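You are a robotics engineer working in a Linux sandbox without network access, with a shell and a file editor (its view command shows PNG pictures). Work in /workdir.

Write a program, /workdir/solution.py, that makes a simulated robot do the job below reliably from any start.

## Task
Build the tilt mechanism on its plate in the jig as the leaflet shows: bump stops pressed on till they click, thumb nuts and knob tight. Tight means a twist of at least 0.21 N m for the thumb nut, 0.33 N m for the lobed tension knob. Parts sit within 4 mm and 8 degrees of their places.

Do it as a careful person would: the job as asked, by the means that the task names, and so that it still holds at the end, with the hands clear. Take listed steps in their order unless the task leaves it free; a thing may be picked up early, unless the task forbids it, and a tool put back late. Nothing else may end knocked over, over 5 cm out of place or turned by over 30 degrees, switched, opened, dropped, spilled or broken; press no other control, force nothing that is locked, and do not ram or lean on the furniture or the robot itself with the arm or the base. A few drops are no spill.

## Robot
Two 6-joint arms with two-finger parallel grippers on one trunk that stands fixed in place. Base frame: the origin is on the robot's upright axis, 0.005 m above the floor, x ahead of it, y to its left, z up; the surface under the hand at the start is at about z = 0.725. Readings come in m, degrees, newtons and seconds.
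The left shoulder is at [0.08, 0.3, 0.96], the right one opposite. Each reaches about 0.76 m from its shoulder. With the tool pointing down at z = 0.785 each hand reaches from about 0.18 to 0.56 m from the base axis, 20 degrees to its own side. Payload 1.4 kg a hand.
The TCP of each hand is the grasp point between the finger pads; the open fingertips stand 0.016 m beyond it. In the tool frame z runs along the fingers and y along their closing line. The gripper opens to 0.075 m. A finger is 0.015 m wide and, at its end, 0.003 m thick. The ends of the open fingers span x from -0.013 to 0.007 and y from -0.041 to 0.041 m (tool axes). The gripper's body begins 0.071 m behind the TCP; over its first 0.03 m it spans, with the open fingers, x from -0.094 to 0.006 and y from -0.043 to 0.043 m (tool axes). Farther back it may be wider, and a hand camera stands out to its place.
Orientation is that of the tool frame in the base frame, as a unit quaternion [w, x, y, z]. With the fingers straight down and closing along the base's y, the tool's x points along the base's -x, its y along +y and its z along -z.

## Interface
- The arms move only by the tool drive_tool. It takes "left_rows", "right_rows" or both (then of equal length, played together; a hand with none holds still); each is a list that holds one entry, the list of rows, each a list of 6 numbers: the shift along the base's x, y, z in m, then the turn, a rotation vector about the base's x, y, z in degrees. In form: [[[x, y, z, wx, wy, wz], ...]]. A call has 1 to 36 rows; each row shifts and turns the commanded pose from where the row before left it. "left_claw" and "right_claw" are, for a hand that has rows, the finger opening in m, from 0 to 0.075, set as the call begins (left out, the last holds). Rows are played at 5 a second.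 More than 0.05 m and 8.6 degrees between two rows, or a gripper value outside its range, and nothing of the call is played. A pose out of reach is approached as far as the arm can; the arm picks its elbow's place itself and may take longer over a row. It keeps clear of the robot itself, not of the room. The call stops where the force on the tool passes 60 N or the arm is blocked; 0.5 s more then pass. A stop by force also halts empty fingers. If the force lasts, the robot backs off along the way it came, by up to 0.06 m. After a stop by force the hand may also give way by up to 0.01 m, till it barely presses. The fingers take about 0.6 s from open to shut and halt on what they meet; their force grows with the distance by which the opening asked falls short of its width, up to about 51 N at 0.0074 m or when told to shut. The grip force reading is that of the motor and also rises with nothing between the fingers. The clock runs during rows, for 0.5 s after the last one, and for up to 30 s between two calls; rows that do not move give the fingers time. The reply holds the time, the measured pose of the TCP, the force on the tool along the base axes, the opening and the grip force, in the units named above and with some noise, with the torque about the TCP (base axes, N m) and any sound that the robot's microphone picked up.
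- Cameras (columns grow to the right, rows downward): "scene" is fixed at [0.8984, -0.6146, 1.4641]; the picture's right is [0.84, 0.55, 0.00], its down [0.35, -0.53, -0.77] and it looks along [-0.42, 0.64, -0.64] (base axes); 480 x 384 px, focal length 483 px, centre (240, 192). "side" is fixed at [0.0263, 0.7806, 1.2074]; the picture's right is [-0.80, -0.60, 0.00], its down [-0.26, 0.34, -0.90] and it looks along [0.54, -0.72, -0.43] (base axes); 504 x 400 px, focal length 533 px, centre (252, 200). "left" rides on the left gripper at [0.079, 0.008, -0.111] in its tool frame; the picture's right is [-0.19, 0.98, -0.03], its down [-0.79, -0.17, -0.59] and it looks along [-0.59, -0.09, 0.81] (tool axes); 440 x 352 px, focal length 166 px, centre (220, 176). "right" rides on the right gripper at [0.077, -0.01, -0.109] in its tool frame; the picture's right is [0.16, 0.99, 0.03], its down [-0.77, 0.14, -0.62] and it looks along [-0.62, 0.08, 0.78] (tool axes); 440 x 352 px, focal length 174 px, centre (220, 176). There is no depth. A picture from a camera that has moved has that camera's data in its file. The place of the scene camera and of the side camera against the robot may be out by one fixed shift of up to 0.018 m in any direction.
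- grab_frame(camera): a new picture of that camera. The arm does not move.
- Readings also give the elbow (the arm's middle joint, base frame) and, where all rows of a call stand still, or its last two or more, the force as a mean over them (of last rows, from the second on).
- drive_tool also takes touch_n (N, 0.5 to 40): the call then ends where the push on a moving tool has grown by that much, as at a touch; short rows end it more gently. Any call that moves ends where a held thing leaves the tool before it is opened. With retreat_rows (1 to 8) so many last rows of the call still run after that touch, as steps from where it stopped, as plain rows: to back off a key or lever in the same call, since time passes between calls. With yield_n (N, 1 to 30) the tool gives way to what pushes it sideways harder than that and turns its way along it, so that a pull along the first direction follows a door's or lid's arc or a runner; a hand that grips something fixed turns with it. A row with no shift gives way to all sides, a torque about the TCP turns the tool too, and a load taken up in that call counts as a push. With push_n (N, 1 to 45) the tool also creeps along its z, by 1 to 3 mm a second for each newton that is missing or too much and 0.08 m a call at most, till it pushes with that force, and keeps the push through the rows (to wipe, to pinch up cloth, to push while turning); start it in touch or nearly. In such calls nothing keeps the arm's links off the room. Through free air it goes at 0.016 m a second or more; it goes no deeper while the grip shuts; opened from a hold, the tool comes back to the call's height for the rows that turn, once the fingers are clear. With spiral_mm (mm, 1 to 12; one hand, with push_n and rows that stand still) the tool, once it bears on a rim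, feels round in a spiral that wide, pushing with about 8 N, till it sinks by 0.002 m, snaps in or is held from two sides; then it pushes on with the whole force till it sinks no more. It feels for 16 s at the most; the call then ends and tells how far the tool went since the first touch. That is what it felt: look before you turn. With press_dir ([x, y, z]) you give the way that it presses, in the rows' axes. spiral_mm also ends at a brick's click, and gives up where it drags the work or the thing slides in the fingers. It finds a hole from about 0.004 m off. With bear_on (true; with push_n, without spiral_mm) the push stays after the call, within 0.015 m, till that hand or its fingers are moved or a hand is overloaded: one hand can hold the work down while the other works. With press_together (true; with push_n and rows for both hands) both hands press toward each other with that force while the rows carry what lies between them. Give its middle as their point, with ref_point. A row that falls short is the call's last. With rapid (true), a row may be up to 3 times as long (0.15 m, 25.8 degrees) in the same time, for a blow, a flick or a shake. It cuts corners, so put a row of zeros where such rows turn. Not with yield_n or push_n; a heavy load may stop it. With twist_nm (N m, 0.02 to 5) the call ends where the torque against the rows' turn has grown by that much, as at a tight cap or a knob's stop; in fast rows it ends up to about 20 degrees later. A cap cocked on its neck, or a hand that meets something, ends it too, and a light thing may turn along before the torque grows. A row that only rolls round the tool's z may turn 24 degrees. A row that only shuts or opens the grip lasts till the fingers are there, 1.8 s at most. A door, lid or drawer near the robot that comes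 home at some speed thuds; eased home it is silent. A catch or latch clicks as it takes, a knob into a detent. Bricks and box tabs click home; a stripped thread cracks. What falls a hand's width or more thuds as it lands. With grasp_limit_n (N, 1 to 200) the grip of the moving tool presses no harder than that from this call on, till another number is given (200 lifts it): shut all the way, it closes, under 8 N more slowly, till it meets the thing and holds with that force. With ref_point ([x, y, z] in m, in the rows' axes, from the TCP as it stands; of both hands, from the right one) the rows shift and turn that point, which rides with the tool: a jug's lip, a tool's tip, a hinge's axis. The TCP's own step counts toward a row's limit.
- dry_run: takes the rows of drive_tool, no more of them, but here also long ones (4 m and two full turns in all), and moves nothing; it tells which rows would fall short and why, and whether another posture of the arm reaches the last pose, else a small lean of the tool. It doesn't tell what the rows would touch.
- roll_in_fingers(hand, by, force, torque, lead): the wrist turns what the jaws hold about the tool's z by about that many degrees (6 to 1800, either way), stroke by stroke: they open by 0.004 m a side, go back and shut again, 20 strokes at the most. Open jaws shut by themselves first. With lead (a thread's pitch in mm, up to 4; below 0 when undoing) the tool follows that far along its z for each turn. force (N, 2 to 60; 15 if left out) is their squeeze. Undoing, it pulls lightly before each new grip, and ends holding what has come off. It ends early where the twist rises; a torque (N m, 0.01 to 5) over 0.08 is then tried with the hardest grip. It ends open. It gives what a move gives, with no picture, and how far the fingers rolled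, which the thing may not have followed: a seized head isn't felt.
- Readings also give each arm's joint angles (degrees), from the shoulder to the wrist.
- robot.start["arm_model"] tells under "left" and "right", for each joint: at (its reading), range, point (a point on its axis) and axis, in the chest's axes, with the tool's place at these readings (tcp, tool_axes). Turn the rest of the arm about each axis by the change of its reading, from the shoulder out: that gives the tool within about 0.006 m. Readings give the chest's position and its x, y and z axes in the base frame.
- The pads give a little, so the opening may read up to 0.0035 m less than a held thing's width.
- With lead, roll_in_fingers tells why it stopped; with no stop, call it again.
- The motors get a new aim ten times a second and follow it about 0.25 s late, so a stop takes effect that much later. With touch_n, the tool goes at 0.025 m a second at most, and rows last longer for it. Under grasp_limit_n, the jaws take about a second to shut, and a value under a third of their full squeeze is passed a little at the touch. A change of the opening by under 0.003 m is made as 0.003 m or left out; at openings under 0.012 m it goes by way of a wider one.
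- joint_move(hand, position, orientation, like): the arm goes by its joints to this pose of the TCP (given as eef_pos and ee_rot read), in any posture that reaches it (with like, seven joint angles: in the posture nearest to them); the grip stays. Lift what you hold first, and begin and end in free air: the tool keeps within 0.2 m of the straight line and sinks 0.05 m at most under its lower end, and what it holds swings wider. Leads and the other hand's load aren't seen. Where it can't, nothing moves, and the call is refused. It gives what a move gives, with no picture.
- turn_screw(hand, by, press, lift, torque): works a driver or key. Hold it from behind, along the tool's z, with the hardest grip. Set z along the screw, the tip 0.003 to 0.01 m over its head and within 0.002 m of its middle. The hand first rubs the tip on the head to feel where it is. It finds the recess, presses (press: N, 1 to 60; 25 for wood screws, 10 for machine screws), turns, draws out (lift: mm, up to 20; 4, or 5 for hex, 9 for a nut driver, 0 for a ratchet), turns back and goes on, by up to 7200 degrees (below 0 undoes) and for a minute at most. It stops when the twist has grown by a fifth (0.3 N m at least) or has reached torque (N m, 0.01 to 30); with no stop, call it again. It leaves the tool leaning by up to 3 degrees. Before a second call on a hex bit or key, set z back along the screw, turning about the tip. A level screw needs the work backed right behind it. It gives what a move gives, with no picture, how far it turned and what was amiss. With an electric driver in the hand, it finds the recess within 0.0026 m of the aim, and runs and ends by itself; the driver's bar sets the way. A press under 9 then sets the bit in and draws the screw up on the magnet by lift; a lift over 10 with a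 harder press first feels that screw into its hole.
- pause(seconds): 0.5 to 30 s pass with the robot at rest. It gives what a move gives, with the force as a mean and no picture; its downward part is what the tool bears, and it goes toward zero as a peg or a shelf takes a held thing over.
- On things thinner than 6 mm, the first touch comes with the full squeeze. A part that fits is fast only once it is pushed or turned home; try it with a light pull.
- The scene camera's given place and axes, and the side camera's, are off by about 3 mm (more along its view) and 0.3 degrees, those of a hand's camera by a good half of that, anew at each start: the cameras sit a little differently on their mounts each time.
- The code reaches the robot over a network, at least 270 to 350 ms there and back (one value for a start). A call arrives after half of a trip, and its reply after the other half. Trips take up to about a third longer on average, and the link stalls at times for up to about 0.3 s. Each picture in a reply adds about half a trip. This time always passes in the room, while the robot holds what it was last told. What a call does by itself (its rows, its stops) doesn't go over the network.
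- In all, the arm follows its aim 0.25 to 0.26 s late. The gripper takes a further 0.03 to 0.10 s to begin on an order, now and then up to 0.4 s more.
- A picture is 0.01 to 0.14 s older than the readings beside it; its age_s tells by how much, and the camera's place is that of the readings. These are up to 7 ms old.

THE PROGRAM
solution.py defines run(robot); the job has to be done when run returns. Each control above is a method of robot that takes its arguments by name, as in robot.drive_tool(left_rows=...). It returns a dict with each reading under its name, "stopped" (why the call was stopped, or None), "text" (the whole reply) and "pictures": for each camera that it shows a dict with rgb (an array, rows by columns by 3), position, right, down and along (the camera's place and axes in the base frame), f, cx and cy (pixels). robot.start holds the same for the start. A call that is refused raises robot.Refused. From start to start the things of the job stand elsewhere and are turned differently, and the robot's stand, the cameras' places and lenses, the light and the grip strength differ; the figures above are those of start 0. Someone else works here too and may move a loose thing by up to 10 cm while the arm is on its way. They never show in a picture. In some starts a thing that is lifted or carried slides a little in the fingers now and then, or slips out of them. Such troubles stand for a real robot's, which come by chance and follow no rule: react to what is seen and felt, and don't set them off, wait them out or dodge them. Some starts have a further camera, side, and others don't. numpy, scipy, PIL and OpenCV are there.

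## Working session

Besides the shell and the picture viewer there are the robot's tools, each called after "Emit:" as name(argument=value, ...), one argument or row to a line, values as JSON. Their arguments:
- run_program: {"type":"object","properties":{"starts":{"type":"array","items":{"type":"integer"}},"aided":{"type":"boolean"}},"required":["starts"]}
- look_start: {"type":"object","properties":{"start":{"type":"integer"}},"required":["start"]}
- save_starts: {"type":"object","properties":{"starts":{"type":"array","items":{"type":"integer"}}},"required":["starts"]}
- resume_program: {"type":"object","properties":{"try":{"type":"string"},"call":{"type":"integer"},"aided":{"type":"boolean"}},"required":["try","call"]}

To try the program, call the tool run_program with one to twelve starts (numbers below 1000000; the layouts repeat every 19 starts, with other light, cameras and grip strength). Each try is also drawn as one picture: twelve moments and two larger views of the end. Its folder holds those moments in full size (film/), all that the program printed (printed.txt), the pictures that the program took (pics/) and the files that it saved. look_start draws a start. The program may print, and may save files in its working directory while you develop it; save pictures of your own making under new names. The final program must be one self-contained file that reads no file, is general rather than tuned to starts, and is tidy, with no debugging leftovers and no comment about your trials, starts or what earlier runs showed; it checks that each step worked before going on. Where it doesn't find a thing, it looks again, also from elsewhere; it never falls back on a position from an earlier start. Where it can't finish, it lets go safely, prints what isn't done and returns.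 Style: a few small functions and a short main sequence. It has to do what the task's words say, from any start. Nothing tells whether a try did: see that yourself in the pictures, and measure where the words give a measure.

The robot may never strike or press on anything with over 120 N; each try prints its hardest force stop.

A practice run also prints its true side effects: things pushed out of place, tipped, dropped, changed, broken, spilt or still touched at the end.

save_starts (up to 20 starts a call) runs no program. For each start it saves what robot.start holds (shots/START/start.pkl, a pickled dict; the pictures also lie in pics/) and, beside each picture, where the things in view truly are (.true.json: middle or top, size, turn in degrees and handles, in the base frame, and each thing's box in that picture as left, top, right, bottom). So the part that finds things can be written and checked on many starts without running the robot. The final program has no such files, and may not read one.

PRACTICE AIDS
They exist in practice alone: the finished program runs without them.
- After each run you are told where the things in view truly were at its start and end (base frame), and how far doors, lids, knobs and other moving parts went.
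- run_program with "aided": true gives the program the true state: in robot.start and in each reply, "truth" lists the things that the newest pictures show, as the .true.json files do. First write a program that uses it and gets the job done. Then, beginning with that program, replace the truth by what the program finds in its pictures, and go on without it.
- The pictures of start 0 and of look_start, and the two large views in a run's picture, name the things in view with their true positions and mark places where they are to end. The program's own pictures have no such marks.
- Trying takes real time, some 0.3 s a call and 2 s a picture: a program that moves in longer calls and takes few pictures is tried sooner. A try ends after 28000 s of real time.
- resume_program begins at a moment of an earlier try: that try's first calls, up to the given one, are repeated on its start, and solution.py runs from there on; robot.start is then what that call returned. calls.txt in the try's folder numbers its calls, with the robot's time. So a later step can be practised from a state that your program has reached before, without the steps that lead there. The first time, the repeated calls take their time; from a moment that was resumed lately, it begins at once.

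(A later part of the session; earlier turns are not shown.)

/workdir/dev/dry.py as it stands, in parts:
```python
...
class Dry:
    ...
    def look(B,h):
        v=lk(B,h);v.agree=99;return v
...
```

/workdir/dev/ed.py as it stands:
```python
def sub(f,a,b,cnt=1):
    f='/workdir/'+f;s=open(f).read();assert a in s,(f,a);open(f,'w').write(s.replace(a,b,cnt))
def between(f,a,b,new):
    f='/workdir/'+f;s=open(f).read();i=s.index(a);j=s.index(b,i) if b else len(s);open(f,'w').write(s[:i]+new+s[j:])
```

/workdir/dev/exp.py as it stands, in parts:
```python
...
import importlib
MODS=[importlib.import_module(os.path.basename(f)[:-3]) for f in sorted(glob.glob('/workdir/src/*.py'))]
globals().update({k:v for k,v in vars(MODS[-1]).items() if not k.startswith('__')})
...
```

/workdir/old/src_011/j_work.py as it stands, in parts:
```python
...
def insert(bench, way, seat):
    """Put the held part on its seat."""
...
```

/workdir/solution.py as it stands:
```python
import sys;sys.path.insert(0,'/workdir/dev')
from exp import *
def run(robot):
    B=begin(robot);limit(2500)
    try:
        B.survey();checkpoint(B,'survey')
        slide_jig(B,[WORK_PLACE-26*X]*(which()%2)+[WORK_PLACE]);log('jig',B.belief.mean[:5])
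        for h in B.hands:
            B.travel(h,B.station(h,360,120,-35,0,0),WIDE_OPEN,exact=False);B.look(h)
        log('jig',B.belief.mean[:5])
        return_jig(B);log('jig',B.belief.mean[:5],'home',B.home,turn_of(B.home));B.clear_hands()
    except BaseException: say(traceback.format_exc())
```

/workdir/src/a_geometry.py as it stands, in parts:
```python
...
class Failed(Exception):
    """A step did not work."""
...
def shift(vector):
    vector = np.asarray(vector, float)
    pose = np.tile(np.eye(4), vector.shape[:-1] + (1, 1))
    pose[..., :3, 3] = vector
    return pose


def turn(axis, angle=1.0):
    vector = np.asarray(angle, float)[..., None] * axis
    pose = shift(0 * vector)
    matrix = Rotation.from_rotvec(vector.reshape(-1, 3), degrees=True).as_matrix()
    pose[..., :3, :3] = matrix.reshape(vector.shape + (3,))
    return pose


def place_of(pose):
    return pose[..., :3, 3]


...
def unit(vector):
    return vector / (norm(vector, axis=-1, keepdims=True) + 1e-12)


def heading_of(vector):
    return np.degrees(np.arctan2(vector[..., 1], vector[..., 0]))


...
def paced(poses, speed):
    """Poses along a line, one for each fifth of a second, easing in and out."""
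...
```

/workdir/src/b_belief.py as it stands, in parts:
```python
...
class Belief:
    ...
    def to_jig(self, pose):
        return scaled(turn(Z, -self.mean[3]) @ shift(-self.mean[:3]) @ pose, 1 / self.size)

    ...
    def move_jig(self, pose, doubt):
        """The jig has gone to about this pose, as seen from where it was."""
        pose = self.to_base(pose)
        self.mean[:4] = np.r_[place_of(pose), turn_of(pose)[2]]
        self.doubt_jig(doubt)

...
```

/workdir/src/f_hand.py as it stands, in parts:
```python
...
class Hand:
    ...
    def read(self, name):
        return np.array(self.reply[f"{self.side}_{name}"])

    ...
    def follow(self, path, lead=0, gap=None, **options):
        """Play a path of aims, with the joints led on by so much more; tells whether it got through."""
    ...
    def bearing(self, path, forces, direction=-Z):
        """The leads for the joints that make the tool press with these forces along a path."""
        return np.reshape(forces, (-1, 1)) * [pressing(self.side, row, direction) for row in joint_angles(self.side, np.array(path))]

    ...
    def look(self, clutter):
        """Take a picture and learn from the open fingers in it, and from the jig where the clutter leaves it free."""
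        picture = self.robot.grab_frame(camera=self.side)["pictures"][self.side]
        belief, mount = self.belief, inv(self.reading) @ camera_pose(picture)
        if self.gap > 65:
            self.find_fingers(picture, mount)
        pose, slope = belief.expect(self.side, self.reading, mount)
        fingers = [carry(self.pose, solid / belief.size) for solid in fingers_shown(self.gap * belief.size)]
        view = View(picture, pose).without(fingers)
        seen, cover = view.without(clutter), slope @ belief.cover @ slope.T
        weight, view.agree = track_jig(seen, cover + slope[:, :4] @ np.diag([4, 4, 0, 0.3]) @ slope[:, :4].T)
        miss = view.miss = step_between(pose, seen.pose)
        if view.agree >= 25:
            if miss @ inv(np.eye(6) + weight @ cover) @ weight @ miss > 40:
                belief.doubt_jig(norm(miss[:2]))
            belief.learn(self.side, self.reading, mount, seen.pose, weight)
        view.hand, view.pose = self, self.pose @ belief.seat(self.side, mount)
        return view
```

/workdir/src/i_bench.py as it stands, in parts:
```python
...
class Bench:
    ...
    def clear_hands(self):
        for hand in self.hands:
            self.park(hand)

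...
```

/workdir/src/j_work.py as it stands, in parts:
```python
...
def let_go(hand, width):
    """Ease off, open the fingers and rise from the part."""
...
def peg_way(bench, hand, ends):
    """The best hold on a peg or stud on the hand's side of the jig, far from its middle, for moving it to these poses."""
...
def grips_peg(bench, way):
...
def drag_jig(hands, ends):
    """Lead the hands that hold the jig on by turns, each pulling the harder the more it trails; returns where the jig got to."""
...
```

```bash
cd /workdir && for d in runs/022_*; do echo $d; grep " jig \|< grips\|FAILED\|Error\|look" $d/log.txt | cut -c1-90; done; grep " drag_jig .*r \[" runs/022_start31/log.txt | cut -c1-120 | head -42
```

```text
runs/022_start19
  57   119 jig [535.56  88.16 740.59   5.37   0.99]
  60   127   look 76 [-0.22 -0.18 -0.21 -0.05  0.   -0.12]
  62   132  < grips_peg True
  64   137   look 43 [ 0.04  0.26 -0.33  0.11  0.13  0.06]
  66   142  < grips_peg True
 117   217  look 85 [-0.93 -2.06 -0.36 -0.1   0.02  0.11]
 122   226  look 42 [-0.13 -0.89  0.04  0.11  0.14 -0.01]
 126   237   look 44 [ 0.38 -0.35  1.08 -0.02 -0.06  0.06]
 128   242  < grips_peg True
 130   247   look 52 [-0.18  0.24  1.03  0.1  -0.18  0.08]
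 132   252  < grips_peg True
 153   279  look 50 [ 0.97 -2.2   0.54 -0.01 -0.02  0.03]
 158   287  look 54 [ 1.26  0.81  0.45  0.08 -0.13  0.16]
 158   287 jig [390.38   5.01 740.33  -1.44   0.99]
 161   297 look 218 [-0.06  0.03 -0.37  0.09  0.03  0.18]
 164   305 look 250 [-0.96  0.32 -0.13 -0.12 -0.11 -0.13]
 164   305 jig [390.82   5.17 740.33  -1.42   0.99]
 167   314    look 48 [-0.08  0.73  0.58 -0.01 -0.02 -0.01]
 169   319   < grips_peg True
 171   324    look 174 [ 0.12  0.23 -0.23 -0.09  0.2   0.03]
 175   333   < grips_peg True
 210   384   look 50 [-0.66  2.71  0.1  -0.01  0.04  0.1 ]
 215   392   look 152 [ 4.76 -2.15 -0.23 -0.09  0.07 -0.09]
 215   392 jig [519.    88.98 740.83   5.33   0.99] home [535.6  87.9 742. ] t0.0 [0.   0.
runs/022_start21
  54    82 jig [506.51  86.79 753.29   7.12   1.  ]
  57   114   look 48 [ 0.13 -0.06  0.38 -0.08  0.07  0.03]
  59   119  < grips_peg True
  61   125   look 104 [-0.69  0.42 -0.56 -0.03  0.1   0.07]
  63   129  < grips_peg True
 110   198  look 51 [ 1.73 -2.65  0.59 -0.05 -0.08 -0.02]
 115   206  look 109 [-0.76 -0.99  0.44  0.04 -0.02  0.23]
 119   219   look 73 [-0.27  0.49  0.83  0.01 -0.1   0.16]
 121   224  < grips_peg True
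 123   230   look 153 [0.47 0.26 0.36 0.05 0.01 0.04]
 125   234  < grips_peg True
 146   262  look 85 [ 3.66 -1.53 -0.17  0.02 -0.01  0.06]
 151   270  look 159 [ 0.02  1.09 -0.33 -0.01  0.06  0.12]
 155   284   look 52 [ 0.59  1.31 -0.25 -0.02  0.09 -0.08]
 157   288  < grips_peg True
 159   294   look 118 [-1.82 -0.06  0.84 -0.03 -0.13  0.17]
 161   299  < grips_peg True
 182   326  look 59 [ 3.55 -0.29 -0.52 -0.04  0.12  0.11]
 187   334  look 102 [-2.13 -0.82  0.66 -0.01 -0.14 -0.02]
 187   334 jig [383.39   2.32 751.32  -0.56   1.  ]
 190   342 look 228 [-0.52 -0.18 -0.47  0.09  0.04  0.23]
 193   349 look 248 [-0.86  1.34 -0.51 -0.1  -0.02 -0.06]
 193   349 jig [384.12   2.13 750.8   -0.59   1.  ]
 196   359    look 76 [-0.94  0.09  0.7   0.   -0.07  0.1 ]
 198   364   < grips_peg True
 200   369    look 175 [ 0.64 -1.12 -0.36 -0.15  0.05 -0.02]
 202   374   < grips_peg True
 235   421   look 80 [ 0.29  2.09  0.37  0.02 -0.06  0.  ]
 240   428   look 204 [ 1.85  0.75 -0.88 -0.09  0.12  0.15]
 240   428 jig [487.63  85.67 751.01   7.39   1.  ] home [506.5  86.8 753.3] t0.0 [0.   0.
runs/022_start27
  57   121 jig [499.88 -47.36 748.48  -5.57   0.95]
  60   133   look 106 [-0.64 -0.52  0.19  0.33  0.06 -0.06]
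  62   138  < grips_peg True
  64   144   look 112 [-0.26 -0.7  -0.44  0.04  0.07 -0.07]
  66   149  < grips_peg True
 111   214  look 99 [ 2.03  0.52  1.85  0.17 -0.09 -0.13]
 116   221  look 117 [-0.35  0.47  0.31  0.02  0.02  0.01]
 116   221 jig [386.89   2.28 747.14   0.89   0.95]
 119   230 look 222 [ 1.94 -0.24 -0.17  0.08 -0.04  0.08]
 122   237 look 247 [-0.85  0.04 -0.2  -0.16 -0.02 -0.08]
 122   237 jig [386.6    2.58 745.45   0.91   0.96]
 125   248    look 117 [-0.53 -0.55  1.52  0.17 -0.06 -0.03]
 127   253   < grips_peg True
 129   260    look 111 [-0.06  0.4   0.52  0.01  0.01  0.06]
 131   264   < grips_peg True
 162   309   look 97 [-1.11 -3.65 -0.02  0.09  0.05  0.19]
 167   316   look 127 [ 1.13  1.96 -0.42 -0.02  0.06  0.16]
 167   316 jig [483.22 -44.71 744.52  -6.68   0.96] home [499.9 -47.4 748.4] t0.0 [ 0.    
runs/022_start31
  54    82 jig [528.9   34.19 741.06   4.76   0.93]
  57   117   look 87 [-1.36  0.99 -0.01  0.07 -0.02  0.12]
  59   122  < grips_peg True
  61   127   look 54 [ 0.34 -0.68 -0.79 -0.01  0.14  0.18]
  63   132  < grips_peg True
 112   204  look 90 [ 2.25 -4.06  1.14  0.03 -0.19 -0.37]
 117   213  look 63 [ 1.33 -0.8  -0.34  0.05  0.1   0.21]
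 121   228   look 54 [-0.3  -0.83  0.6  -0.01 -0.04 -0.06]
 123   233  < grips_peg True
 125   239   look 66 [-0.57  1.1   0.97 -0.   -0.06 -0.05]
 127   244  < grips_peg True
 148   273  look 70 [ 6.87 -3.36 -0.34 -0.02  0.02 -0.36]
 153   281  look 82 [ 0.67  2.13 -0.06  0.01  0.02  0.13]
 157   296   look 39 [-0.54  0.33 -0.05 -0.05  0.13 -0.02]
 159   301  < grips_peg True
 161   305   look 31 [-0.29 -0.79 -0.14  0.02  0.07 -0.07]
 164   312  < grips_peg True
 185   341  look 45 [ 4.9  -3.03  0.05 -0.02 -0.01 -0.28]
 190   349  look 41 [ 0.7   0.85 -0.28  0.05  0.1   0.02]
 190   349  ! FAILED slide_jig the jig does not slide to its place
    raise Failed("the jig does not slide to its place")
a_geometry.Failed: the jig does not slide to its place
runs/022_start32
  65   129 jig [541.92 -91.98 741.21   0.82   0.97]
  68   139   look 92 [-1.   -0.51 -0.7   0.03  0.02 -0.07]
  70   144  < grips_peg True
  72   149   look 93 [-0.06  0.41 -0.23  0.05  0.04  0.01]
  75   156  < grips_peg True
 114   217  look 103 [-3.01  3.37 -0.39 -0.08  0.03 -0.43]
 119   224  look 109 [ 0.39  0.22 -0.39  0.12  0.06  0.01]
 119   224 jig [401.77  -1.18 741.22   1.13   0.97]
 122   230 look 259 [-0.84 -0.76 -0.36  0.34 -0.08 -0.03]
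 125   237 look 231 [ 0.89  0.22 -0.23 -0.02  0.02  0.01]
 125   237 jig [402.16  -1.78 740.6    1.03   0.97]
 128   246    look 174 [-0.78  0.58  0.43  0.11  0.03  0.17]
 130   250   < grips_peg True
 132   255    look 88 [-0.79  1.05 -0.11  0.1   0.04  0.07]
 134   260   < grips_peg True
 171   317   look 171 [-1.82 -4.05  0.04  0.06 -0.02  0.44]
 176   325   look 104 [ 0.18  1.13 -0.9  -0.03  0.1   0.15]
 176   325 jig [526.54 -90.35 739.98  -1.25   0.97] home [541.6 -92.2 741.1] t0.0 [0.  0. 
runs/022_start53
  54    85 jig [518.28  14.2  737.47   3.56   0.96]
  57   119   look 119 [-1.31  0.17  0.29  0.02 -0.07 -0.02]
  59   124  < grips_peg True
  61   129   look 48 [-0.22 -0.15 -0.44  0.04  0.11  0.08]
  64   136  < grips_peg True
 109   206  look 123 [ 2.51 -2.95  1.32 -0.01 -0.18 -0.38]
 114   215  look 63 [ 1.03 -1.17  0.29  0.06  0.01  0.17]
 118   230   look 56 [ 0.24 -0.82  0.83  0.06 -0.02 -0.  ]
 120   235  < grips_peg True
 122   240   look 52 [-0.45  0.12  0.79  0.02  0.06 -0.07]
 124   245  < grips_peg True
 145   274  look 55 [ 0.73  0.02  0.68 -0.01 -0.12  0.16]
 150   281  look 52 [ 0.29 -1.42  0.12  0.03  0.07  0.03]
 150   281 jig [391.96  -0.43 734.84  -1.36   0.96]
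 153   288 look 231 [ 0.72 -0.51 -0.33  0.09 -0.04  0.08]
 156   295 look 258 [-0.6   0.52 -0.03 -0.1  -0.15 -0.11]
 156   295 jig [392.     0.22 733.98  -1.29   0.96]
 159   306    look 54 [-0.01 -0.52  0.34  0.02 -0.03 -0.09]
 162   313   < grips_peg True
 164   318    look 111 [-0.78 -0.26  0.45  0.05 -0.08 -0.01]
 166   323   < grips_peg True
 197   368   look 52 [-0.75 -0.56 -0.13 -0.01 -0.01  1.16]
 202   376   look 114 [-5.99 -1.69 -2.1  -0.08  0.23  0.23]
 202   376 jig [499.92  21.61 733.13   2.98   0.96] home [518.3  14.2 737.5] t0.0 [0.   0.
  64   133   l drag_jig 1r [ 20.9 212.6  20.5] err [ 3.1 -0.7 -0.6 -0.3 -0.4 -0.1] F [ 7. -1.  2.] gap 13.2  
  65   134   r drag_jig 1r [  91.2 -311.9   20.4] err [ 4.2 -0.8 -0.8  0.  -1.3  0.1] F [-0.  0.  1.] gap 6.6  
  66   135   l drag_jig 3r [ 19.4 212.7  20.2] err [ 9.4  0.7 -0.8 -0.5 -1.6  0.2] F [3. 1. 0.] gap 13.2  
  67   137   r drag_jig 3r [  90.7 -311.4   20.9] err [13.7  1.3 -0.3 -0.  -3.   0.2] F [8. 3. 0.] gap 6.6  
  68   138   l drag_jig 3r [ 18.  211.8  20.5] err [19.8  1.7 -0.6 -0.5 -3.6  0.1] F [ 8. -0. -0.] gap 13.2  
  69   140   r drag_jig 5r [  77.5 -313.2   20.5] err [15.7  1.8 -0.7 -0.  -3.7  0.5] F [5. 2. 0.] gap 6.6  
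  70   142   l drag_jig 3r [ 12.3 211.6  20.5] err [26.   3.3 -0.6 -0.5 -4.9  0.2] F [ 9.  1. -0.] gap 13.2  
  71   143   r drag_jig 5r [  61.5 -315.6   20.5] err [14.8  1.7 -0.7  0.1 -3.1  0.3] F [8. 1. 1.] gap 6.3  
  72   145   l drag_jig 3r [  5.7 210.1  20.5] err [31.1  3.8 -0.6 -0.5 -6.1  0. ] F [ 9.  3. -0.] gap 13.2  
  73   147   r drag_jig 5r [  41.8 -318.1   20. ] err [10.4  1.4 -1.2  0.  -2.3  0.3] F [5. 0. 1.] gap 6.3  
  74   148   l drag_jig 3r [-28.9 205.5  20.5] err [ 8.3  1.1 -0.6  0.1 -1.6 -0.3] F [7. 1. 1.] gap 13.2  
  75   150   r drag_jig 5r [  34.2 -318.5   19.9] err [17.9  3.3 -1.4 -0.  -3.6  0.7] F [14.  2. -0.] gap 6.3  
  76   151   l drag_jig 3r [-30.3 205.6  20.4] err [18.7  3.1 -0.7 -0.4 -3.2 -0. ] F [ 9.  3. -0.] gap 13.2  
  77   153   r drag_jig 5r [   6.2 -322.6   19.8] err [ 5.   1.5 -1.5  0.  -1.2  0.6] F [7. 1. 0.] gap 6.3  
  78   155   l drag_jig 3r [-42.2 203.6  20.3] err [18.6  3.1 -0.7 -0.3 -3.4 -0.1] F [10.  3.  1.] gap 13.2  
  79   157   r drag_jig 5r [  -9.7 -323.4   19.8] err [ 4.3  2.9 -1.5  0.1 -0.8  0.9] F [9. 2. 1.] gap 6.3  
  80   158   l drag_jig 3r [-61.8 202.8  19.8] err [10.9  4.2 -1.3  0.4 -2.  -0.2] F [11.  3.  1.] gap 13.2  
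  81   160   r drag_jig 5r [ -26.8 -325.7   19.5] err [ 2.4  2.9 -1.7  0.1 -0.4  0.8] F [7. 1. 1.] gap 6.3  
  82   161   l drag_jig 3r [-69.4 200.9  19.7] err [15.1  4.3 -1.3 -0.  -2.6  0. ] F [14.  3. -0.] gap 13.2  
  83   163   r drag_jig 5r [ -43.4 -328.6   19.5] err [ 1.   2.2 -1.7  0.  -0.2  0.6] F [7. 2. 3.] gap 6.3  
  84   165   l drag_jig 3r [-93.1 197.6  19. ] err [ 3.2  3.  -2.   0.2 -0.5  0.2] F [12.  2.  1.] gap 13.2  
  85   166   r drag_jig 5r [ -57.8 -330.8   19.3] err [ 1.7  2.2 -2.  -0.  -0.4  0.7] F [4. 1. 0.] gap 6.3  
  86   168   l drag_jig 3r [-100.4  196.2   18.5] err [ 7.7  3.5 -2.6  0.4 -1.4 -0.1] F [12.  4.  1.] gap 13.2  
  87   170   r drag_jig 5r [ -70.8 -331.8   19.4] err [ 3.9  3.4 -1.8  0.  -0.5  0.9] F [7. 0. 2.] gap 6.3  
  88   171   l drag_jig 3r [-132.1  192.7   18.3] err [-12.2   1.9  -2.8   0.9   1.8   0.4] F [7. 1. 4.] gap 13.2  
  89   173   r drag_jig 5r [ -84.2 -333.9   19.2] err [ 5.8  3.5 -2.   0.1 -1.   0.8] F [7. 2. 1.] gap 6.3  
  90   175   l drag_jig 3r [-134.9  192.1   18.2] err [-7.1  2.7 -2.9  0.3  1.3  0.2] F [9. 1. 1.] gap 13.2  
  91   176   r drag_jig 3r [ -98.7 -336.    19.2] err [ 1.3  2.9 -2.   0.1 -0.2  0.8] F [ 7.  3. -0.] gap 6.3  
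  92   177   l drag_jig 1r [-140.2  190.9   18.1] err [-8.5  2.2 -2.9  0.2  1.7 -0. ] F [7. 1. 3.] gap 13.2  
  93   178   r drag_jig 1r [ -99.2 -336.2   19.6] err [ 5.9  3.3 -1.6  0.1 -1.1  0.8] F [13.  3. -0.] gap 6.3  
  94   179   l drag_jig 1r [-140.4  190.7   18.1] err [-8.6  2.  -2.9  0.5  1.4 -0. ] F [6. 3. 4.] gap 13.2  
  95   180   r drag_jig 1r [ -99.4 -336.3   19. ] err [ 5.7  3.3 -2.3  0.2 -1.1  0.8] F [8. 3. 0.] gap 6.3  
  96   181   l drag_jig 1r [-140.4  190.6   18. ] err [-8.6  1.9 -3.1  0.4  1.5 -0. ] F [3. 3. 3.] gap 13.2  
  97   182   r drag_jig 1r [ -99.9 -336.8   18.7] err [ 5.2  2.7 -2.5  0.2 -1.4  0.8] F [7. 3. 0.] gap 6.3  
  98   184   l drag_jig 3r [-139.7  190.5   18.1] err [-15.    2.3  -3.    0.9   2.3  -0.1] F [3. 1. 2.] gap 13.2  
  99   185   r drag_jig 3r [ -99.5 -336.9   18.7] err [-1.3  3.2 -2.5  0.2 -0.1  0.9] F [5. 3. 3.] gap 6.3  
 100   187   l drag_jig 5r [-138.2  190.3   18. ] err [-27.4   3.3  -3.    1.4   4.8   0.1] F [-0.  1.  3.] gap 13.4  
 101   189   r drag_jig 5r [ -98.4 -336.9   18.6] err [-14.2   4.4  -2.6   0.5   2.6   1. ] F [0. 2. 7.] gap 6.3  
 102   191   l drag_jig 3r [-136.3  190.5   18.1] err [-32.5   4.1  -3.    1.5   5.6   0.3] F [-2.  1.  4.] gap 13.4  
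 103   192   r drag_jig 3r [ -96.5 -337.1   19.2] err [-19.3   4.8  -2.    0.5   3.6   0.8] F [-2.  4. 10.] gap 6.3  
 104   193   l drag_jig 1r [-134.4  189.7   18.4] err [-30.6   3.3  -2.7   1.    5.8   0.5] F [1. 0. 2.] gap 13.4  
 105   194   r drag_jig 1r [ -96.  -337.2   19.5] err [-18.7   4.7  -1.7   0.4   3.4   0.8] F [-2.  3. 10.] gap 6.3  
```

```bash
cd /workdir && python3 - <<'E'
import sys;sys.path.insert(0,'dev')
from ed import *
f='src/j_work.py'
between(f,'def drag_jig',None,'''def drag_jig(hands, end):
    """Lead the hands that hold the jig on by turns, each pulling the harder the more it trails; returns where the jig got to."""
    starts = poses = np.array([hand.pose for hand in hands])
    pulls = 3 * unit(place_of(end @ starts - starts))
    for stage in paced(np.array([np.eye(4), end]), 70) + [end] * 12:
        for hand, goal, pull in zip(hands, stage @ starts, pulls):
            path = hand.path([goal], 30)
            hand.follow(path, hand.bearing(path, 1, pull - LIGHT * Z))
        poses = np.array([hand.pose for hand in hands])
        pulls = np.clip(pulls + np.clip(place_of(stage @ starts - poses) * [0.09, 0.09, 0], -1.5, 1.5), -13, 13)
        if np.abs(place_of(end @ starts - poses)[:, :2]).max() < 6 or min(hand.gap for hand in hands) < 3:
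            break
    before, after = place_of(np.array([starts, poses])) * [1, 1, 0]
    return shift(after.mean(0)) @ turn(Z, heading_of(after[0] - after[1]) - heading_of(before[0] - before[1])) @ shift(-before.mean(0))


def slide_jig(bench, places):
    """Slide the jig to each x, y and heading, by a peg in each hand."""
    belief, bench.stale = bench.belief, True
    targets = np.array([shift([x, y, belief.mean[2]]) @ turn(Z, heading) for x, y, heading in places])
    for legs in (targets, targets[-1:], targets[-1:]):
        ways = [peg_way(bench, hand, belief.to_jig(legs)) for hand in bench.hands]
        bench.clear_hands()
        if all([grips_peg(bench, way) for way in ways]):
            for target in legs:
                belief.move_jig(drag_jig(bench.hands, belief.to_jig(target)), 5)
        for hand in bench.hands:
            let_go(hand, 16)
            bench.look(hand)
        if norm((belief.mean[[0, 1, 3]] - places[-1]) * [1, 0.7, 4]) < 22:
            bench.failures = []
            return
    raise Failed("the jig does not slide to its place")
''')
E
cat > dev/build.py <<'E'
"concatenate src/*.py into solution.py (or the file given)"
import glob,re,sys
text='\n\n'.join(re.sub(r'^from [a-l]_\w+ import \*\n','',open(f).read()) for f in sorted(glob.glob('/workdir/src/*.py')))
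text=text.replace('miss = view.miss = ','miss = ')
open(sys.argv[1] if sys.argv[1:] else '/workdir/solution.py','w').write(text)
print(text.count('\n'),'lines')
E
cp dev/main_017.py solution.py; (timeout 500 python3 dev/dry.py 14 2>&1 | tail -3 &  timeout 500 python3 dev/dry.py 5 2>&1 | tail -3; wait); for n in 14 5; do grep -n "FAILED\|Traceback\|Error" tmp/dry_start$n/log.txt | head -5; grep -c FITTED tmp/dry_start$n/log.txt; tail -1 tmp/dry_start$n/log.txt | cut -c1-100; done
```

```text
19
 951  2049 r cross 12r [-250.9 -389.9  196.8] err [-0.  0.  0.  0. -0. -0.] F [-1. -0. -1.] gap 40.0
19
 951  2049 r cross 13r [-228.2 -459.4  190.1] err [-0. -0. -0. -0. -0.  0.] F [ 0.  0. -0.] gap 40.0
```

```bash
cd /workdir && ls runs/022_start31 runs/022_start31/pics | head -24; sed -n '60,64p' runs/022_start31/calls.txt | cut -c1-400; df -h . | tail -1; du -sh runs
```

```text
runs/022_start31:
calls.pkl
calls.txt
ck_survey.pkl
film
film.png
log.txt
pics
printed.txt
solution.py
views.pkl

runs/022_start31/pics:
000_left.json
000_left.png
000_right.json
000_right.png
000_scene.json
000_scene.png
000_side.json
000_side.png
003_left.json
003_left.png
006_left.json
60 126.6 s drive_tool
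61 127.0 s grab_frame
62 129.8 s drive_tool
63 131.7 s drive_tool
64 132.8 s drive_tool
/dev/vda        252G  7.4G   74G  10% /
5.6G	runs
```

Emit:
run_program(
  starts=[21,31,52,19,55,51,64,43,47,73],
)

```text
start 21: the program ran to its end; ended at 3098 s after 1263 calls; force stops 0; side effects: none; picture: runs/023_start21/film.png
truly, at the start (base frame, m): saddle bush middle [0.415, -0.102, 0.761], turned -108.0 degrees; saddle bush middle [0.594, 0.381, 0.761], turned 106.0 degrees; pivot pin middle [0.441, 0.36, 0.769], turned 95.0 degrees; small spring middle [0.492, 0.25, 0.758], turned -90.0 degrees; height lever rod middle [0.503, 0.424, 0.769], turned -85.0 degrees; spacer sleeve middle [0.642, 0.345, 0.765], turned 101.0 degrees; spacer sleeve middle [0.436, 0.218, 0.765], turned -143.0 degrees; spacer sleeve middle [0.621, 0.255, 0.765], turned 67.0 degrees; spacer sleeve middle [0.639, 0.065, 0.765], turned -145.0 degrees; mechanism cover middle [0.527, -0.216, 0.777], turned 89.0 degrees; tension spring middle [0.645, 0.002, 0.77], turned -180.0 degrees; thrust disc middle [0.617, -0.153, 0.76], turned -85.0 degrees; bump stop middle [0.398, 0.038, 0.758], turned 106.0 degrees; bump stop middle [0.441, 0.271, 0.758], turned 28.0 degrees; thumb nut middle [0.625, -0.244, 0.757], turned -23.0 degrees; thumb nut middle [0.396, -0.154, 0.745], turned 55.0 degrees
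truly, at the end (base frame, m): saddle bush middle [0.513, 0.081, 0.765], turned -86.0 degrees; saddle bush middle [0.454, 0.076, 0.765], turned 94.0 degrees; pivot pin middle [0.485, 0.079, 0.769], turned 94.0 degrees; small spring middle [0.483, 0.107, 0.762], turned -64.0 degrees; height lever rod middle [0.529, 0.122, 0.771], turned -86.0 degrees; spacer sleeve middle [0.506, 0.164, 0.769], turned -99.0 degrees; spacer sleeve middle [0.518, -0.003, 0.769], turned -84.0 degrees; spacer sleeve middle [0.451, 0.16, 0.769], turned -6.0 degrees; spacer sleeve middle [0.462, -0.007, 0.769], turned 62.0 degrees; mechanism cover middle [0.484, 0.079, 0.799], turned -86.0 degrees; tension spring middle [0.486, 0.044, 0.808], turned -155.0 degrees; thrust disc middle [0.487, 0.043, 0.831], turned 128.0 degrees; bump stop middle [0.516, 0.045, 0.765], turned 113.0 degrees; bump stop middle [0.457, 0.041, 0.765], turned 54.0 degrees; thumb nut middle [0.518, -0.003, 0.794], turned -73.0 degrees; thumb nut middle [0.506, 0.164, 0.794], turned 33.0 degrees

start 31: the program ran to its end; ended at 3353 s after 1386 calls; force stops 0; side effects: none; picture: runs/023_start31/film.png
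truly, at the start (base frame, m): saddle bush middle [0.481, 0.204, 0.748], turned 101.0 degrees; saddle bush middle [0.396, 0.12, 0.736], turned -146.0 degrees; pivot pin middle [0.462, 0.317, 0.755], turned -84.0 degrees; small spring middle [0.402, 0.213, 0.744], turned -131.0 degrees; height lever rod middle [0.518, 0.377, 0.755], turned -84.0 degrees; spacer sleeve middle [0.621, 0.313, 0.751], turned -128.0 degrees; spacer sleeve middle [0.672, 0.341, 0.74], turned -3.0 degrees; spacer sleeve middle [0.618, 0.152, 0.751], turned 89.0 degrees; spacer sleeve middle [0.615, 0.243, 0.751], turned 60.0 degrees; mechanism cover middle [0.566, -0.211, 0.762], turned -89.0 degrees; tension spring middle [0.665, 0.153, 0.756], turned 0.0 degrees; thrust disc middle [0.635, -0.158, 0.747], turned -84.0 degrees; bump stop middle [0.482, 0.274, 0.745], turned 124.0 degrees; bump stop middle [0.428, 0.192, 0.745], turned 68.0 degrees; thumb nut middle [0.402, -0.017, 0.732], turned 4.0 degrees; thumb nut middle [0.393, 0.05, 0.732], turned 53.0 degrees
truly, at the end (base frame, m): saddle bush middle [0.54, 0.053, 0.751], turned 97.0 degrees; saddle bush middle [0.485, 0.046, 0.751], turned 97.0 degrees; pivot pin middle [0.513, 0.05, 0.755], turned -83.0 degrees; small spring middle [0.51, 0.076, 0.748], turned -94.0 degrees; height lever rod middle [0.552, 0.092, 0.757], turned -83.0 degrees; spacer sleeve middle [0.478, 0.125, 0.755], turned -141.0 degrees; spacer sleeve middle [0.53, 0.13, 0.755], turned 63.0 degrees; spacer sleeve middle [0.496, -0.03, 0.755], turned -111.0 degrees; spacer sleeve middle [0.548, -0.025, 0.755], turned -136.0 degrees; mechanism cover middle [0.513, 0.05, 0.783], turned -83.0 degrees; tension spring middle [0.516, 0.018, 0.791], turned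 144.0 degrees; thrust disc middle [0.517, 0.017, 0.813], turned -157.0 degrees; bump stop middle [0.489, 0.014, 0.751], turned -31.0 degrees; bump stop middle [0.544, 0.02, 0.751], turned 20.0 degrees; thumb nut middle [0.529, 0.13, 0.779], turned 76.0 degrees; thumb nut middle [0.547, -0.024, 0.779], turned -62.0 degrees

start 52: the program ran to its end; ended at 2867 s after 1124 calls; force stops 0; side effects: none; picture: runs/023_start52/film.png
truly, at the start (base frame, m): saddle bush middle [0.357, 0.035, 0.735], turned -44.0 degrees; saddle bush middle [0.48, 0.171, 0.746], turned -165.0 degrees; pivot pin middle [0.428, 0.254, 0.754], turned 96.0 degrees; small spring middle [0.629, 0.275, 0.743], turned -100.0 degrees; height lever rod middle [0.486, 0.316, 0.754], turned -84.0 degrees; spacer sleeve middle [0.526, 0.207, 0.75], turned 2.0 degrees; spacer sleeve middle [0.477, 0.126, 0.75], turned 151.0 degrees; spacer sleeve middle [0.616, -0.039, 0.75], turned -142.0 degrees; spacer sleeve middle [0.63, 0.153, 0.75], turned -5.0 degrees; mechanism cover middle [0.534, -0.262, 0.762], turned 94.0 degrees; tension spring middle [0.635, -0.134, 0.755], turned -50.0 degrees; thrust disc middle [0.609, -0.239, 0.746], turned -84.0 degrees; bump stop middle [0.348, 0.137, 0.734], turned -165.0 degrees; bump stop middle [0.421, 0.109, 0.744], turned -17.0 degrees; thumb nut middle [0.367, -0.075, 0.731], turned -103.0 degrees; thumb nut middle [0.393, -0.109, 0.742], turned 179.0 degrees
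truly, at the end (base frame, m): saddle bush middle [0.449, -0.02, 0.752], turned -85.0 degrees; saddle bush middle [0.506, -0.014, 0.751], turned -85.0 degrees; pivot pin middle [0.478, -0.017, 0.755], turned 96.0 degrees; height lever rod middle [0.521, 0.026, 0.756], turned -85.0 degrees; spacer sleeve middle [0.444, 0.061, 0.754], turned 1.0 degrees; spacer sleeve middle [0.512, -0.095, 0.754], turned 152.0 degrees; spacer sleeve middle [0.459, -0.1, 0.754], turned 60.0 degrees; spacer sleeve middle [0.498, 0.066, 0.754], turned -144.0 degrees; mechanism cover middle [0.478, -0.016, 0.783], turned -85.0 degrees; tension spring middle [0.482, -0.05, 0.792], turned 158.0 degrees; thrust disc middle [0.481, -0.051, 0.815], turned -147.0 degrees; bump stop middle [0.51, -0.049, 0.75], turned 173.0 degrees; bump stop middle [0.452, -0.054, 0.75], turned -1.0 degrees; thumb nut middle [0.497, 0.066, 0.779], turned 173.0 degrees; thumb nut middle [0.444, 0.061, 0.779], turned -14.0 degrees; thumb nut middle [0.512, -0.095, 0.779], turned -163.0 degrees

start 19: the program ran to its end; ended at 2009 s after 967 calls; force stops 0; side effects: none; picture: runs/023_start19/film.png
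truly, at the start (base frame, m): saddle bush middle [0.402, 0.288, 0.736], turned 88.0 degrees; saddle bush middle [0.613, 0.298, 0.748], turned 118.0 degrees; pivot pin middle [0.484, 0.367, 0.756], turned -86.0 degrees; small spring middle [0.414, 0.116, 0.733], turned 56.0 degrees; height lever rod middle [0.547, 0.428, 0.756], turned -86.0 degrees; spacer sleeve middle [0.539, 0.275, 0.752], turned 7.0 degrees; spacer sleeve middle [0.512, 0.227, 0.752], turned 34.0 degrees; spacer sleeve middle [0.614, 0.24, 0.752], turned 105.0 degrees; spacer sleeve middle [0.662, 0.148, 0.752], turned 53.0 degrees; mechanism cover middle [0.562, -0.205, 0.764], turned 79.0 degrees; tension spring middle [0.713, -0.093, 0.757], turned 16.0 degrees; thrust disc middle [0.65, -0.146, 0.747], turned -86.0 degrees; bump stop middle [0.483, 0.219, 0.745], turned -165.0 degrees; bump stop middle [0.431, 0.075, 0.745], turned -120.0 degrees; thumb nut middle [0.428, -0.154, 0.732], turned -58.0 degrees; thumb nut middle [0.444, -0.073, 0.744], turned 139.0 degrees
truly, at the end (base frame, m): saddle bush middle [0.492, 0.081, 0.752], turned -87.0 degrees; saddle bush middle [0.551, 0.084, 0.752], turned 93.0 degrees; pivot pin middle [0.522, 0.083, 0.756], turned -87.0 degrees; small spring middle [0.519, 0.11, 0.748], turned 162.0 degrees; height lever rod middle [0.554, 0.359, 0.75], turned -86.0 degrees; spacer sleeve middle [0.52, 0.274, 0.752], turned 6.0 degrees; spacer sleeve middle [0.492, 0.227, 0.752], turned 33.0 degrees; spacer sleeve middle [0.594, 0.238, 0.752], turned 104.0 degrees; spacer sleeve middle [0.447, 0.291, 0.752], turned 50.0 degrees; mechanism cover middle [0.533, -0.206, 0.764], turned 78.0 degrees; tension spring middle [0.686, -0.097, 0.757], turned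 15.0 degrees; thrust disc middle [0.622, -0.149, 0.747], turned -87.0 degrees; bump stop middle [0.494, 0.046, 0.752], turned 50.0 degrees; bump stop middle [0.553, 0.049, 0.752], turned 166.0 degrees; thumb nut middle [0.445, -0.242, 0.744], turned -40.0 degrees; thumb nut middle [0.418, -0.072, 0.744], turned 138.0 degrees

start 55: the program ran to its end; ended at 2975 s after 1203 calls; force stops 0; side effects: none; picture: runs/023_start55/film.png
truly, at the start (base frame, m): saddle bush middle [0.383, 0.07, 0.741], turned -154.0 degrees; saddle bush middle [0.428, 0.167, 0.753], turned -155.0 degrees; pivot pin middle [0.481, 0.198, 0.76], turned 87.0 degrees; small spring middle [0.645, 0.136, 0.749], turned 121.0 degrees; height lever rod middle [0.549, 0.25, 0.76], turned -93.0 degrees; spacer sleeve middle [0.668, 0.155, 0.757], turned -129.0 degrees; spacer sleeve middle [0.437, 0.081, 0.757], turned -40.0 degrees; spacer sleeve middle [0.615, -0.076, 0.757], turned 25.0 degrees; spacer sleeve middle [0.663, -0.068, 0.757], turned 179.0 degrees; mechanism cover middle [0.487, -0.357, 0.768], turned 126.0 degrees; tension spring middle [0.579, -0.275, 0.761], turned -48.0 degrees; thrust disc middle [0.58, -0.318, 0.752], turned -93.0 degrees; bump stop middle [0.561, 0.171, 0.75], turned -89.0 degrees; bump stop middle [0.672, 0.241, 0.75], turned 118.0 degrees; thumb nut middle [0.648, -0.358, 0.748], turned -17.0 degrees; thumb nut middle [0.369, -0.146, 0.737], turned 75.0 degrees
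truly, at the end (base frame, m): saddle bush middle [0.514, -0.081, 0.757], turned 87.0 degrees; saddle bush middle [0.456, -0.078, 0.758], turned -93.0 degrees; pivot pin middle [0.487, -0.08, 0.761], turned 87.0 degrees; small spring middle [0.487, -0.052, 0.753], turned -70.0 degrees; height lever rod middle [0.535, -0.043, 0.762], turned -93.0 degrees; spacer sleeve middle [0.516, 0.0, 0.76], turned 28.0 degrees; spacer sleeve middle [0.463, 0.002, 0.76], turned 139.0 degrees; spacer sleeve middle [0.455, -0.158, 0.76], turned 10.0 degrees; spacer sleeve middle [0.508, -0.161, 0.76], turned 23.0 degrees; mechanism cover middle [0.486, -0.079, 0.789], turned -93.0 degrees; tension spring middle [0.484, -0.113, 0.798], turned 167.0 degrees; thrust disc middle [0.484, -0.113, 0.821], turned -92.0 degrees; bump stop middle [0.455, -0.112, 0.756], turned 39.0 degrees; bump stop middle [0.512, -0.115, 0.756], turned -24.0 degrees; thumb nut middle [0.508, -0.161, 0.785], turned 103.0 degrees; thumb nut middle [0.517, 0.0, 0.785], turned -77.0 degrees

start 51: the program ran to its end; ended at 3574 s after 1448 calls; force stops 0; side effects: none; picture: runs/023_start51/film.png
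truly, at the start (base frame, m): saddle bush middle [0.484, 0.063, 0.749], turned -3.0 degrees; saddle bush middle [0.435, 0.019, 0.749], turned 89.0 degrees; pivot pin middle [0.493, 0.195, 0.756], turned -89.0 degrees; height lever rod middle [0.557, 0.252, 0.756], turned -89.0 degrees; spacer sleeve middle [0.499, 0.092, 0.753], turned -164.0 degrees; spacer sleeve middle [0.425, -0.026, 0.753], turned 52.0 degrees; spacer sleeve middle [0.704, -0.069, 0.753], turned 116.0 degrees; spacer sleeve middle [0.729, -0.132, 0.733], turned -80.0 degrees; mechanism cover middle [0.553, -0.32, 0.764], turned 98.0 degrees; tension spring middle [0.624, 0.12, 0.757], turned -122.0 degrees; thrust disc middle [0.629, -0.313, 0.748], turned -112.0 degrees; bump stop middle [0.424, 0.092, 0.746], turned 151.0 degrees; bump stop middle [0.556, 0.077, 0.746], turned 161.0 degrees; thumb nut middle [0.632, -0.404, 0.744], turned -94.0 degrees; thumb nut middle [0.449, -0.293, 0.744], turned -124.0 degrees; thumb nut middle [0.475, -0.55, 0.733], turned -156.0 degrees
truly, at the end (base frame, m): saddle bush middle [0.486, -0.081, 0.754], turned -89.0 degrees; saddle bush middle [0.544, -0.08, 0.753], turned 91.0 degrees; pivot pin middle [0.517, -0.08, 0.758], turned -89.0 degrees; height lever rod middle [0.562, -0.041, 0.758], turned -89.0 degrees; spacer sleeve middle [0.543, -0.161, 0.756], turned 63.0 degrees; spacer sleeve middle [0.489, -0.161, 0.756], turned 52.0 degrees; spacer sleeve middle [0.488, 0.0, 0.756], turned 88.0 degrees; spacer sleeve middle [0.542, 0.001, 0.756], turned -80.0 degrees; mechanism cover middle [0.516, -0.08, 0.785], turned -89.0 degrees; tension spring middle [0.517, -0.115, 0.794], turned 116.0 degrees; thrust disc middle [0.517, -0.115,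 0.817], turned -53.0 degrees; bump stop middle [0.544, -0.115, 0.752], turned 76.0 degrees; bump stop middle [0.487, -0.115, 0.752], turned 44.0 degrees; thumb nut middle [0.488, 0.001, 0.781], turned 127.0 degrees; thumb nut middle [0.541, 0.001, 0.781], turned 8.0 degrees; thumb nut middle [0.489, -0.161, 0.781], turned 129.0 degrees

start 64: the program ran to its end; ended at 3428 s after 1342 calls; force stops 0; side effects: none; picture: runs/023_start64/film.png
truly, at the start (base frame, m): saddle bush middle [0.395, -0.236, 0.743], turned 43.0 degrees; saddle bush middle [0.371, -0.007, 0.731], turned -42.0 degrees; pivot pin middle [0.485, 0.171, 0.75], turned -96.0 degrees; small spring middle [0.692, 0.176, 0.739], turned -58.0 degrees; height lever rod middle [0.554, 0.218, 0.75], turned -96.0 degrees; spacer sleeve middle [0.65, 0.147, 0.746], turned -159.0 degrees; spacer sleeve middle [0.47, 0.063, 0.746], turned -50.0 degrees; spacer sleeve middle [0.669, -0.139, 0.735], turned -154.0 degrees; spacer sleeve middle [0.685, 0.038, 0.735], turned 178.0 degrees; mechanism cover middle [0.46, -0.37, 0.755], turned -34.0 degrees; tension spring middle [0.655, -0.007, 0.751], turned 105.0 degrees; thrust disc middle [0.555, -0.336, 0.742], turned -96.0 degrees; bump stop middle [0.389, 0.074, 0.732], turned 177.0 degrees; bump stop middle [0.659, 0.192, 0.74], turned 123.0 degrees; thumb nut middle [0.358, -0.142, 0.727], turned -123.0 degrees; thumb nut middle [0.351, -0.202, 0.727], turned -32.0 degrees
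truly, at the end (base frame, m): saddle bush middle [0.5, -0.098, 0.748], turned 84.0 degrees; saddle bush middle [0.444, -0.093, 0.748], turned -96.0 degrees; pivot pin middle [0.473, -0.095, 0.752], turned -96.0 degrees; height lever rod middle [0.522, -0.063, 0.752], turned -96.0 degrees; spacer sleeve middle [0.507, -0.02, 0.75], turned -115.0 degrees; spacer sleeve middle [0.438, -0.17, 0.75], turned -132.0 degrees; spacer sleeve middle [0.455, -0.014, 0.75], turned 65.0 degrees; spacer sleeve middle [0.49, -0.177, 0.75], turned -45.0 degrees; mechanism cover middle [0.473, -0.095, 0.778], turned -96.0 degrees; tension spring middle [0.469, -0.129, 0.787], turned 93.0 degrees; thrust disc middle [0.469, -0.129, 0.809], turned 115.0 degrees; bump stop middle [0.441, -0.126, 0.746], turned -95.0 degrees; bump stop middle [0.497, -0.132, 0.746], turned 56.0 degrees; thumb nut middle [0.49, -0.176, 0.774], turned -89.0 degrees; thumb nut middle [0.507, -0.02, 0.774], turned -99.0 degrees; thumb nut middle [0.438, -0.171, 0.774], turned 162.0 degrees

start 43: the program ran to its end; ended at 2944 s after 1168 calls; force stops 0; side effects: none; picture: runs/023_start43/film.png
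truly, at the start (base frame, m): saddle bush middle [0.606, 0.326, 0.753], turned 104.0 degrees; saddle bush middle [0.457, 0.221, 0.753], turned 92.0 degrees; pivot pin middle [0.448, 0.343, 0.76], turned -88.0 degrees; small spring middle [0.403, 0.26, 0.749], turned -111.0 degrees; height lever rod middle [0.513, 0.403, 0.76], turned -88.0 degrees; spacer sleeve middle [0.635, 0.316, 0.756], turned 75.0 degrees; spacer sleeve middle [0.366, 0.153, 0.745], turned 7.0 degrees; spacer sleeve middle [0.656, -0.004, 0.756], turned 110.0 degrees; spacer sleeve middle [0.566, -0.125, 0.756], turned -102.0 degrees; mechanism cover middle [0.497, -0.231, 0.768], turned 124.0 degrees; tension spring middle [0.651, -0.089, 0.761], turned -152.0 degrees; thrust disc middle [0.6, -0.18, 0.752], turned -88.0 degrees; bump stop middle [0.399, 0.214, 0.75], turned 174.0 degrees; bump stop middle [0.392, 0.178, 0.75], turned -128.0 degrees; thumb nut middle [0.387, 0.094, 0.748], turned 57.0 degrees; thumb nut middle [0.373, -0.166, 0.736], turned 86.0 degrees
truly, at the end (base frame, m): saddle bush middle [0.449, 0.044, 0.756], turned 92.0 degrees; saddle bush middle [0.509, 0.047, 0.756], turned 92.0 degrees; pivot pin middle [0.48, 0.045, 0.76], turned -87.0 degrees; small spring middle [0.478, 0.074, 0.753], turned -37.0 degrees; height lever rod middle [0.527, 0.087, 0.763], turned -88.0 degrees; spacer sleeve middle [0.504, 0.13, 0.76], turned -117.0 degrees; spacer sleeve middle [0.449, 0.128, 0.76], turned -69.0 degrees; spacer sleeve middle [0.511, -0.037, 0.76], turned 113.0 degrees; spacer sleeve middle [0.454, -0.04, 0.76], turned 118.0 degrees; mechanism cover middle [0.479, 0.046, 0.79], turned -88.0 degrees; tension spring middle [0.482, 0.01, 0.799], turned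 60.0 degrees; thrust disc middle [0.481, 0.009, 0.823], turned 120.0 degrees; bump stop middle [0.511, 0.011, 0.756], turned 65.0 degrees; bump stop middle [0.451, 0.009, 0.756], turned -121.0 degrees; thumb nut middle [0.504, 0.13, 0.786], turned -136.0 degrees; thumb nut middle [0.449, 0.128, 0.786], turned 34.0 degrees

start 47: the program ran to its end; ended at 3458 s after 1395 calls; force stops 0; side effects: none; picture: runs/023_start47/film.png
truly, at the start (base frame, m): saddle bush middle [0.396, -0.041, 0.746], turned -54.0 degrees; saddle bush middle [0.505, 0.116, 0.757], turned -83.0 degrees; pivot pin middle [0.468, 0.236, 0.764], turned -86.0 degrees; small spring middle [0.414, 0.147, 0.754], turned -17.0 degrees; height lever rod middle [0.526, 0.294, 0.764], turned -86.0 degrees; spacer sleeve middle [0.593, 0.25, 0.761], turned 2.0 degrees; spacer sleeve middle [0.647, 0.262, 0.761], turned 169.0 degrees; spacer sleeve middle [0.717, -0.083, 0.742], turned -86.0 degrees; spacer sleeve middle [0.659, 0.157, 0.761], turned -41.0 degrees; mechanism cover middle [0.528, -0.285, 0.772], turned 100.0 degrees; tension spring middle [0.68, -0.017, 0.765], turned -156.0 degrees; thrust disc middle [0.626, -0.245, 0.756], turned -86.0 degrees; bump stop middle [0.503, 0.158, 0.754], turned 159.0 degrees; bump stop middle [0.557, 0.243, 0.754], turned 123.0 degrees; thumb nut middle [0.389, 0.02, 0.742], turned -5.0 degrees; thumb nut middle [0.405, -0.172, 0.742], turned -144.0 degrees
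truly, at the end (base frame, m): saddle bush middle [0.472, -0.024, 0.761], turned -87.0 degrees; saddle bush middle [0.528, -0.021, 0.761], turned -87.0 degrees; pivot pin middle [0.502, -0.022, 0.765], turned -87.0 degrees; small spring middle [0.498, 0.004, 0.758], turned 62.0 degrees; height lever rod middle [0.543, 0.017, 0.766], turned -87.0 degrees; spacer sleeve middle [0.47, 0.053, 0.764], turned -149.0 degrees; spacer sleeve middle [0.521, 0.057, 0.764], turned -47.0 degrees; spacer sleeve middle [0.53, -0.099, 0.764], turned -13.0 degrees; spacer sleeve middle [0.478, -0.102, 0.764], turned 89.0 degrees; mechanism cover middle [0.499, -0.023, 0.792], turned -87.0 degrees; tension spring middle [0.503, -0.057, 0.8], turned 128.0 degrees; thrust disc middle [0.502, -0.056, 0.823], turned 122.0 degrees; bump stop middle [0.53, -0.054, 0.76], turned -48.0 degrees; bump stop middle [0.474, -0.057, 0.76], turned -145.0 degrees; thumb nut middle [0.522, 0.056, 0.788], turned 129.0 degrees; thumb nut middle [0.47, 0.054, 0.788], turned 72.0 degrees

start 73: the program ran to its end; ended at 2912 s after 1171 calls; force stops 0; side effects: none; picture: runs/023_start73/film.png
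truly, at the start (base frame, m): saddle bush middle [0.652, 0.227, 0.749], turned -58.0 degrees; saddle bush middle [0.378, -0.065, 0.733], turned -112.0 degrees; pivot pin middle [0.474, 0.178, 0.756], turned -90.0 degrees; small spring middle [0.553, 0.143, 0.745], turned 47.0 degrees; height lever rod middle [0.537, 0.233, 0.756], turned -90.0 degrees; spacer sleeve middle [0.615, 0.135, 0.752], turned -15.0 degrees; spacer sleeve middle [0.401, 0.033, 0.752], turned -104.0 degrees; spacer sleeve middle [0.675, -0.196, 0.752], turned 38.0 degrees; spacer sleeve middle [0.708, -0.088, 0.733], turned -90.0 degrees; mechanism cover middle [0.523, -0.338, 0.764], turned 97.0 degrees; tension spring middle [0.659, -0.239, 0.757], turned 142.0 degrees; thrust disc middle [0.596, -0.32, 0.748], turned -90.0 degrees; bump stop middle [0.428, 0.053, 0.746], turned 116.0 degrees; bump stop middle [0.447, 0.14, 0.746], turned 172.0 degrees; thumb nut middle [0.385, -0.235, 0.733], turned 45.0 degrees; thumb nut middle [0.404, -0.292, 0.744], turned 157.0 degrees
truly, at the end (base frame, m): saddle bush middle [0.462, -0.09, 0.754], turned -90.0 degrees; saddle bush middle [0.519, -0.09, 0.752], turned 89.0 degrees; pivot pin middle [0.493, -0.09, 0.757], turned -90.0 degrees; height lever rod middle [0.536, -0.052, 0.758], turned -91.0 degrees; spacer sleeve middle [0.465, -0.011, 0.756], turned 41.0 degrees; spacer sleeve middle [0.517, -0.169, 0.756], turned -62.0 degrees; spacer sleeve middle [0.464, -0.169, 0.756], turned 37.0 degrees; spacer sleeve middle [0.518, -0.011, 0.756], turned -101.0 degrees; mechanism cover middle [0.491, -0.089, 0.784], turned -91.0 degrees; tension spring middle [0.491, -0.125, 0.793], turned -8.0 degrees; thrust disc middle [0.491, -0.123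, 0.815], turned 118.0 degrees; bump stop middle [0.519, -0.124, 0.752], turned -70.0 degrees; bump stop middle [0.462, -0.123, 0.752], turned 159.0 degrees; thumb nut middle [0.518, -0.011, 0.78], turned 79.0 degrees; thumb nut middle [0.465, -0.011, 0.78], turned 171.0 degrees; thumb nut middle [0.516, -0.169, 0.78], turned -168.0 degrees
```

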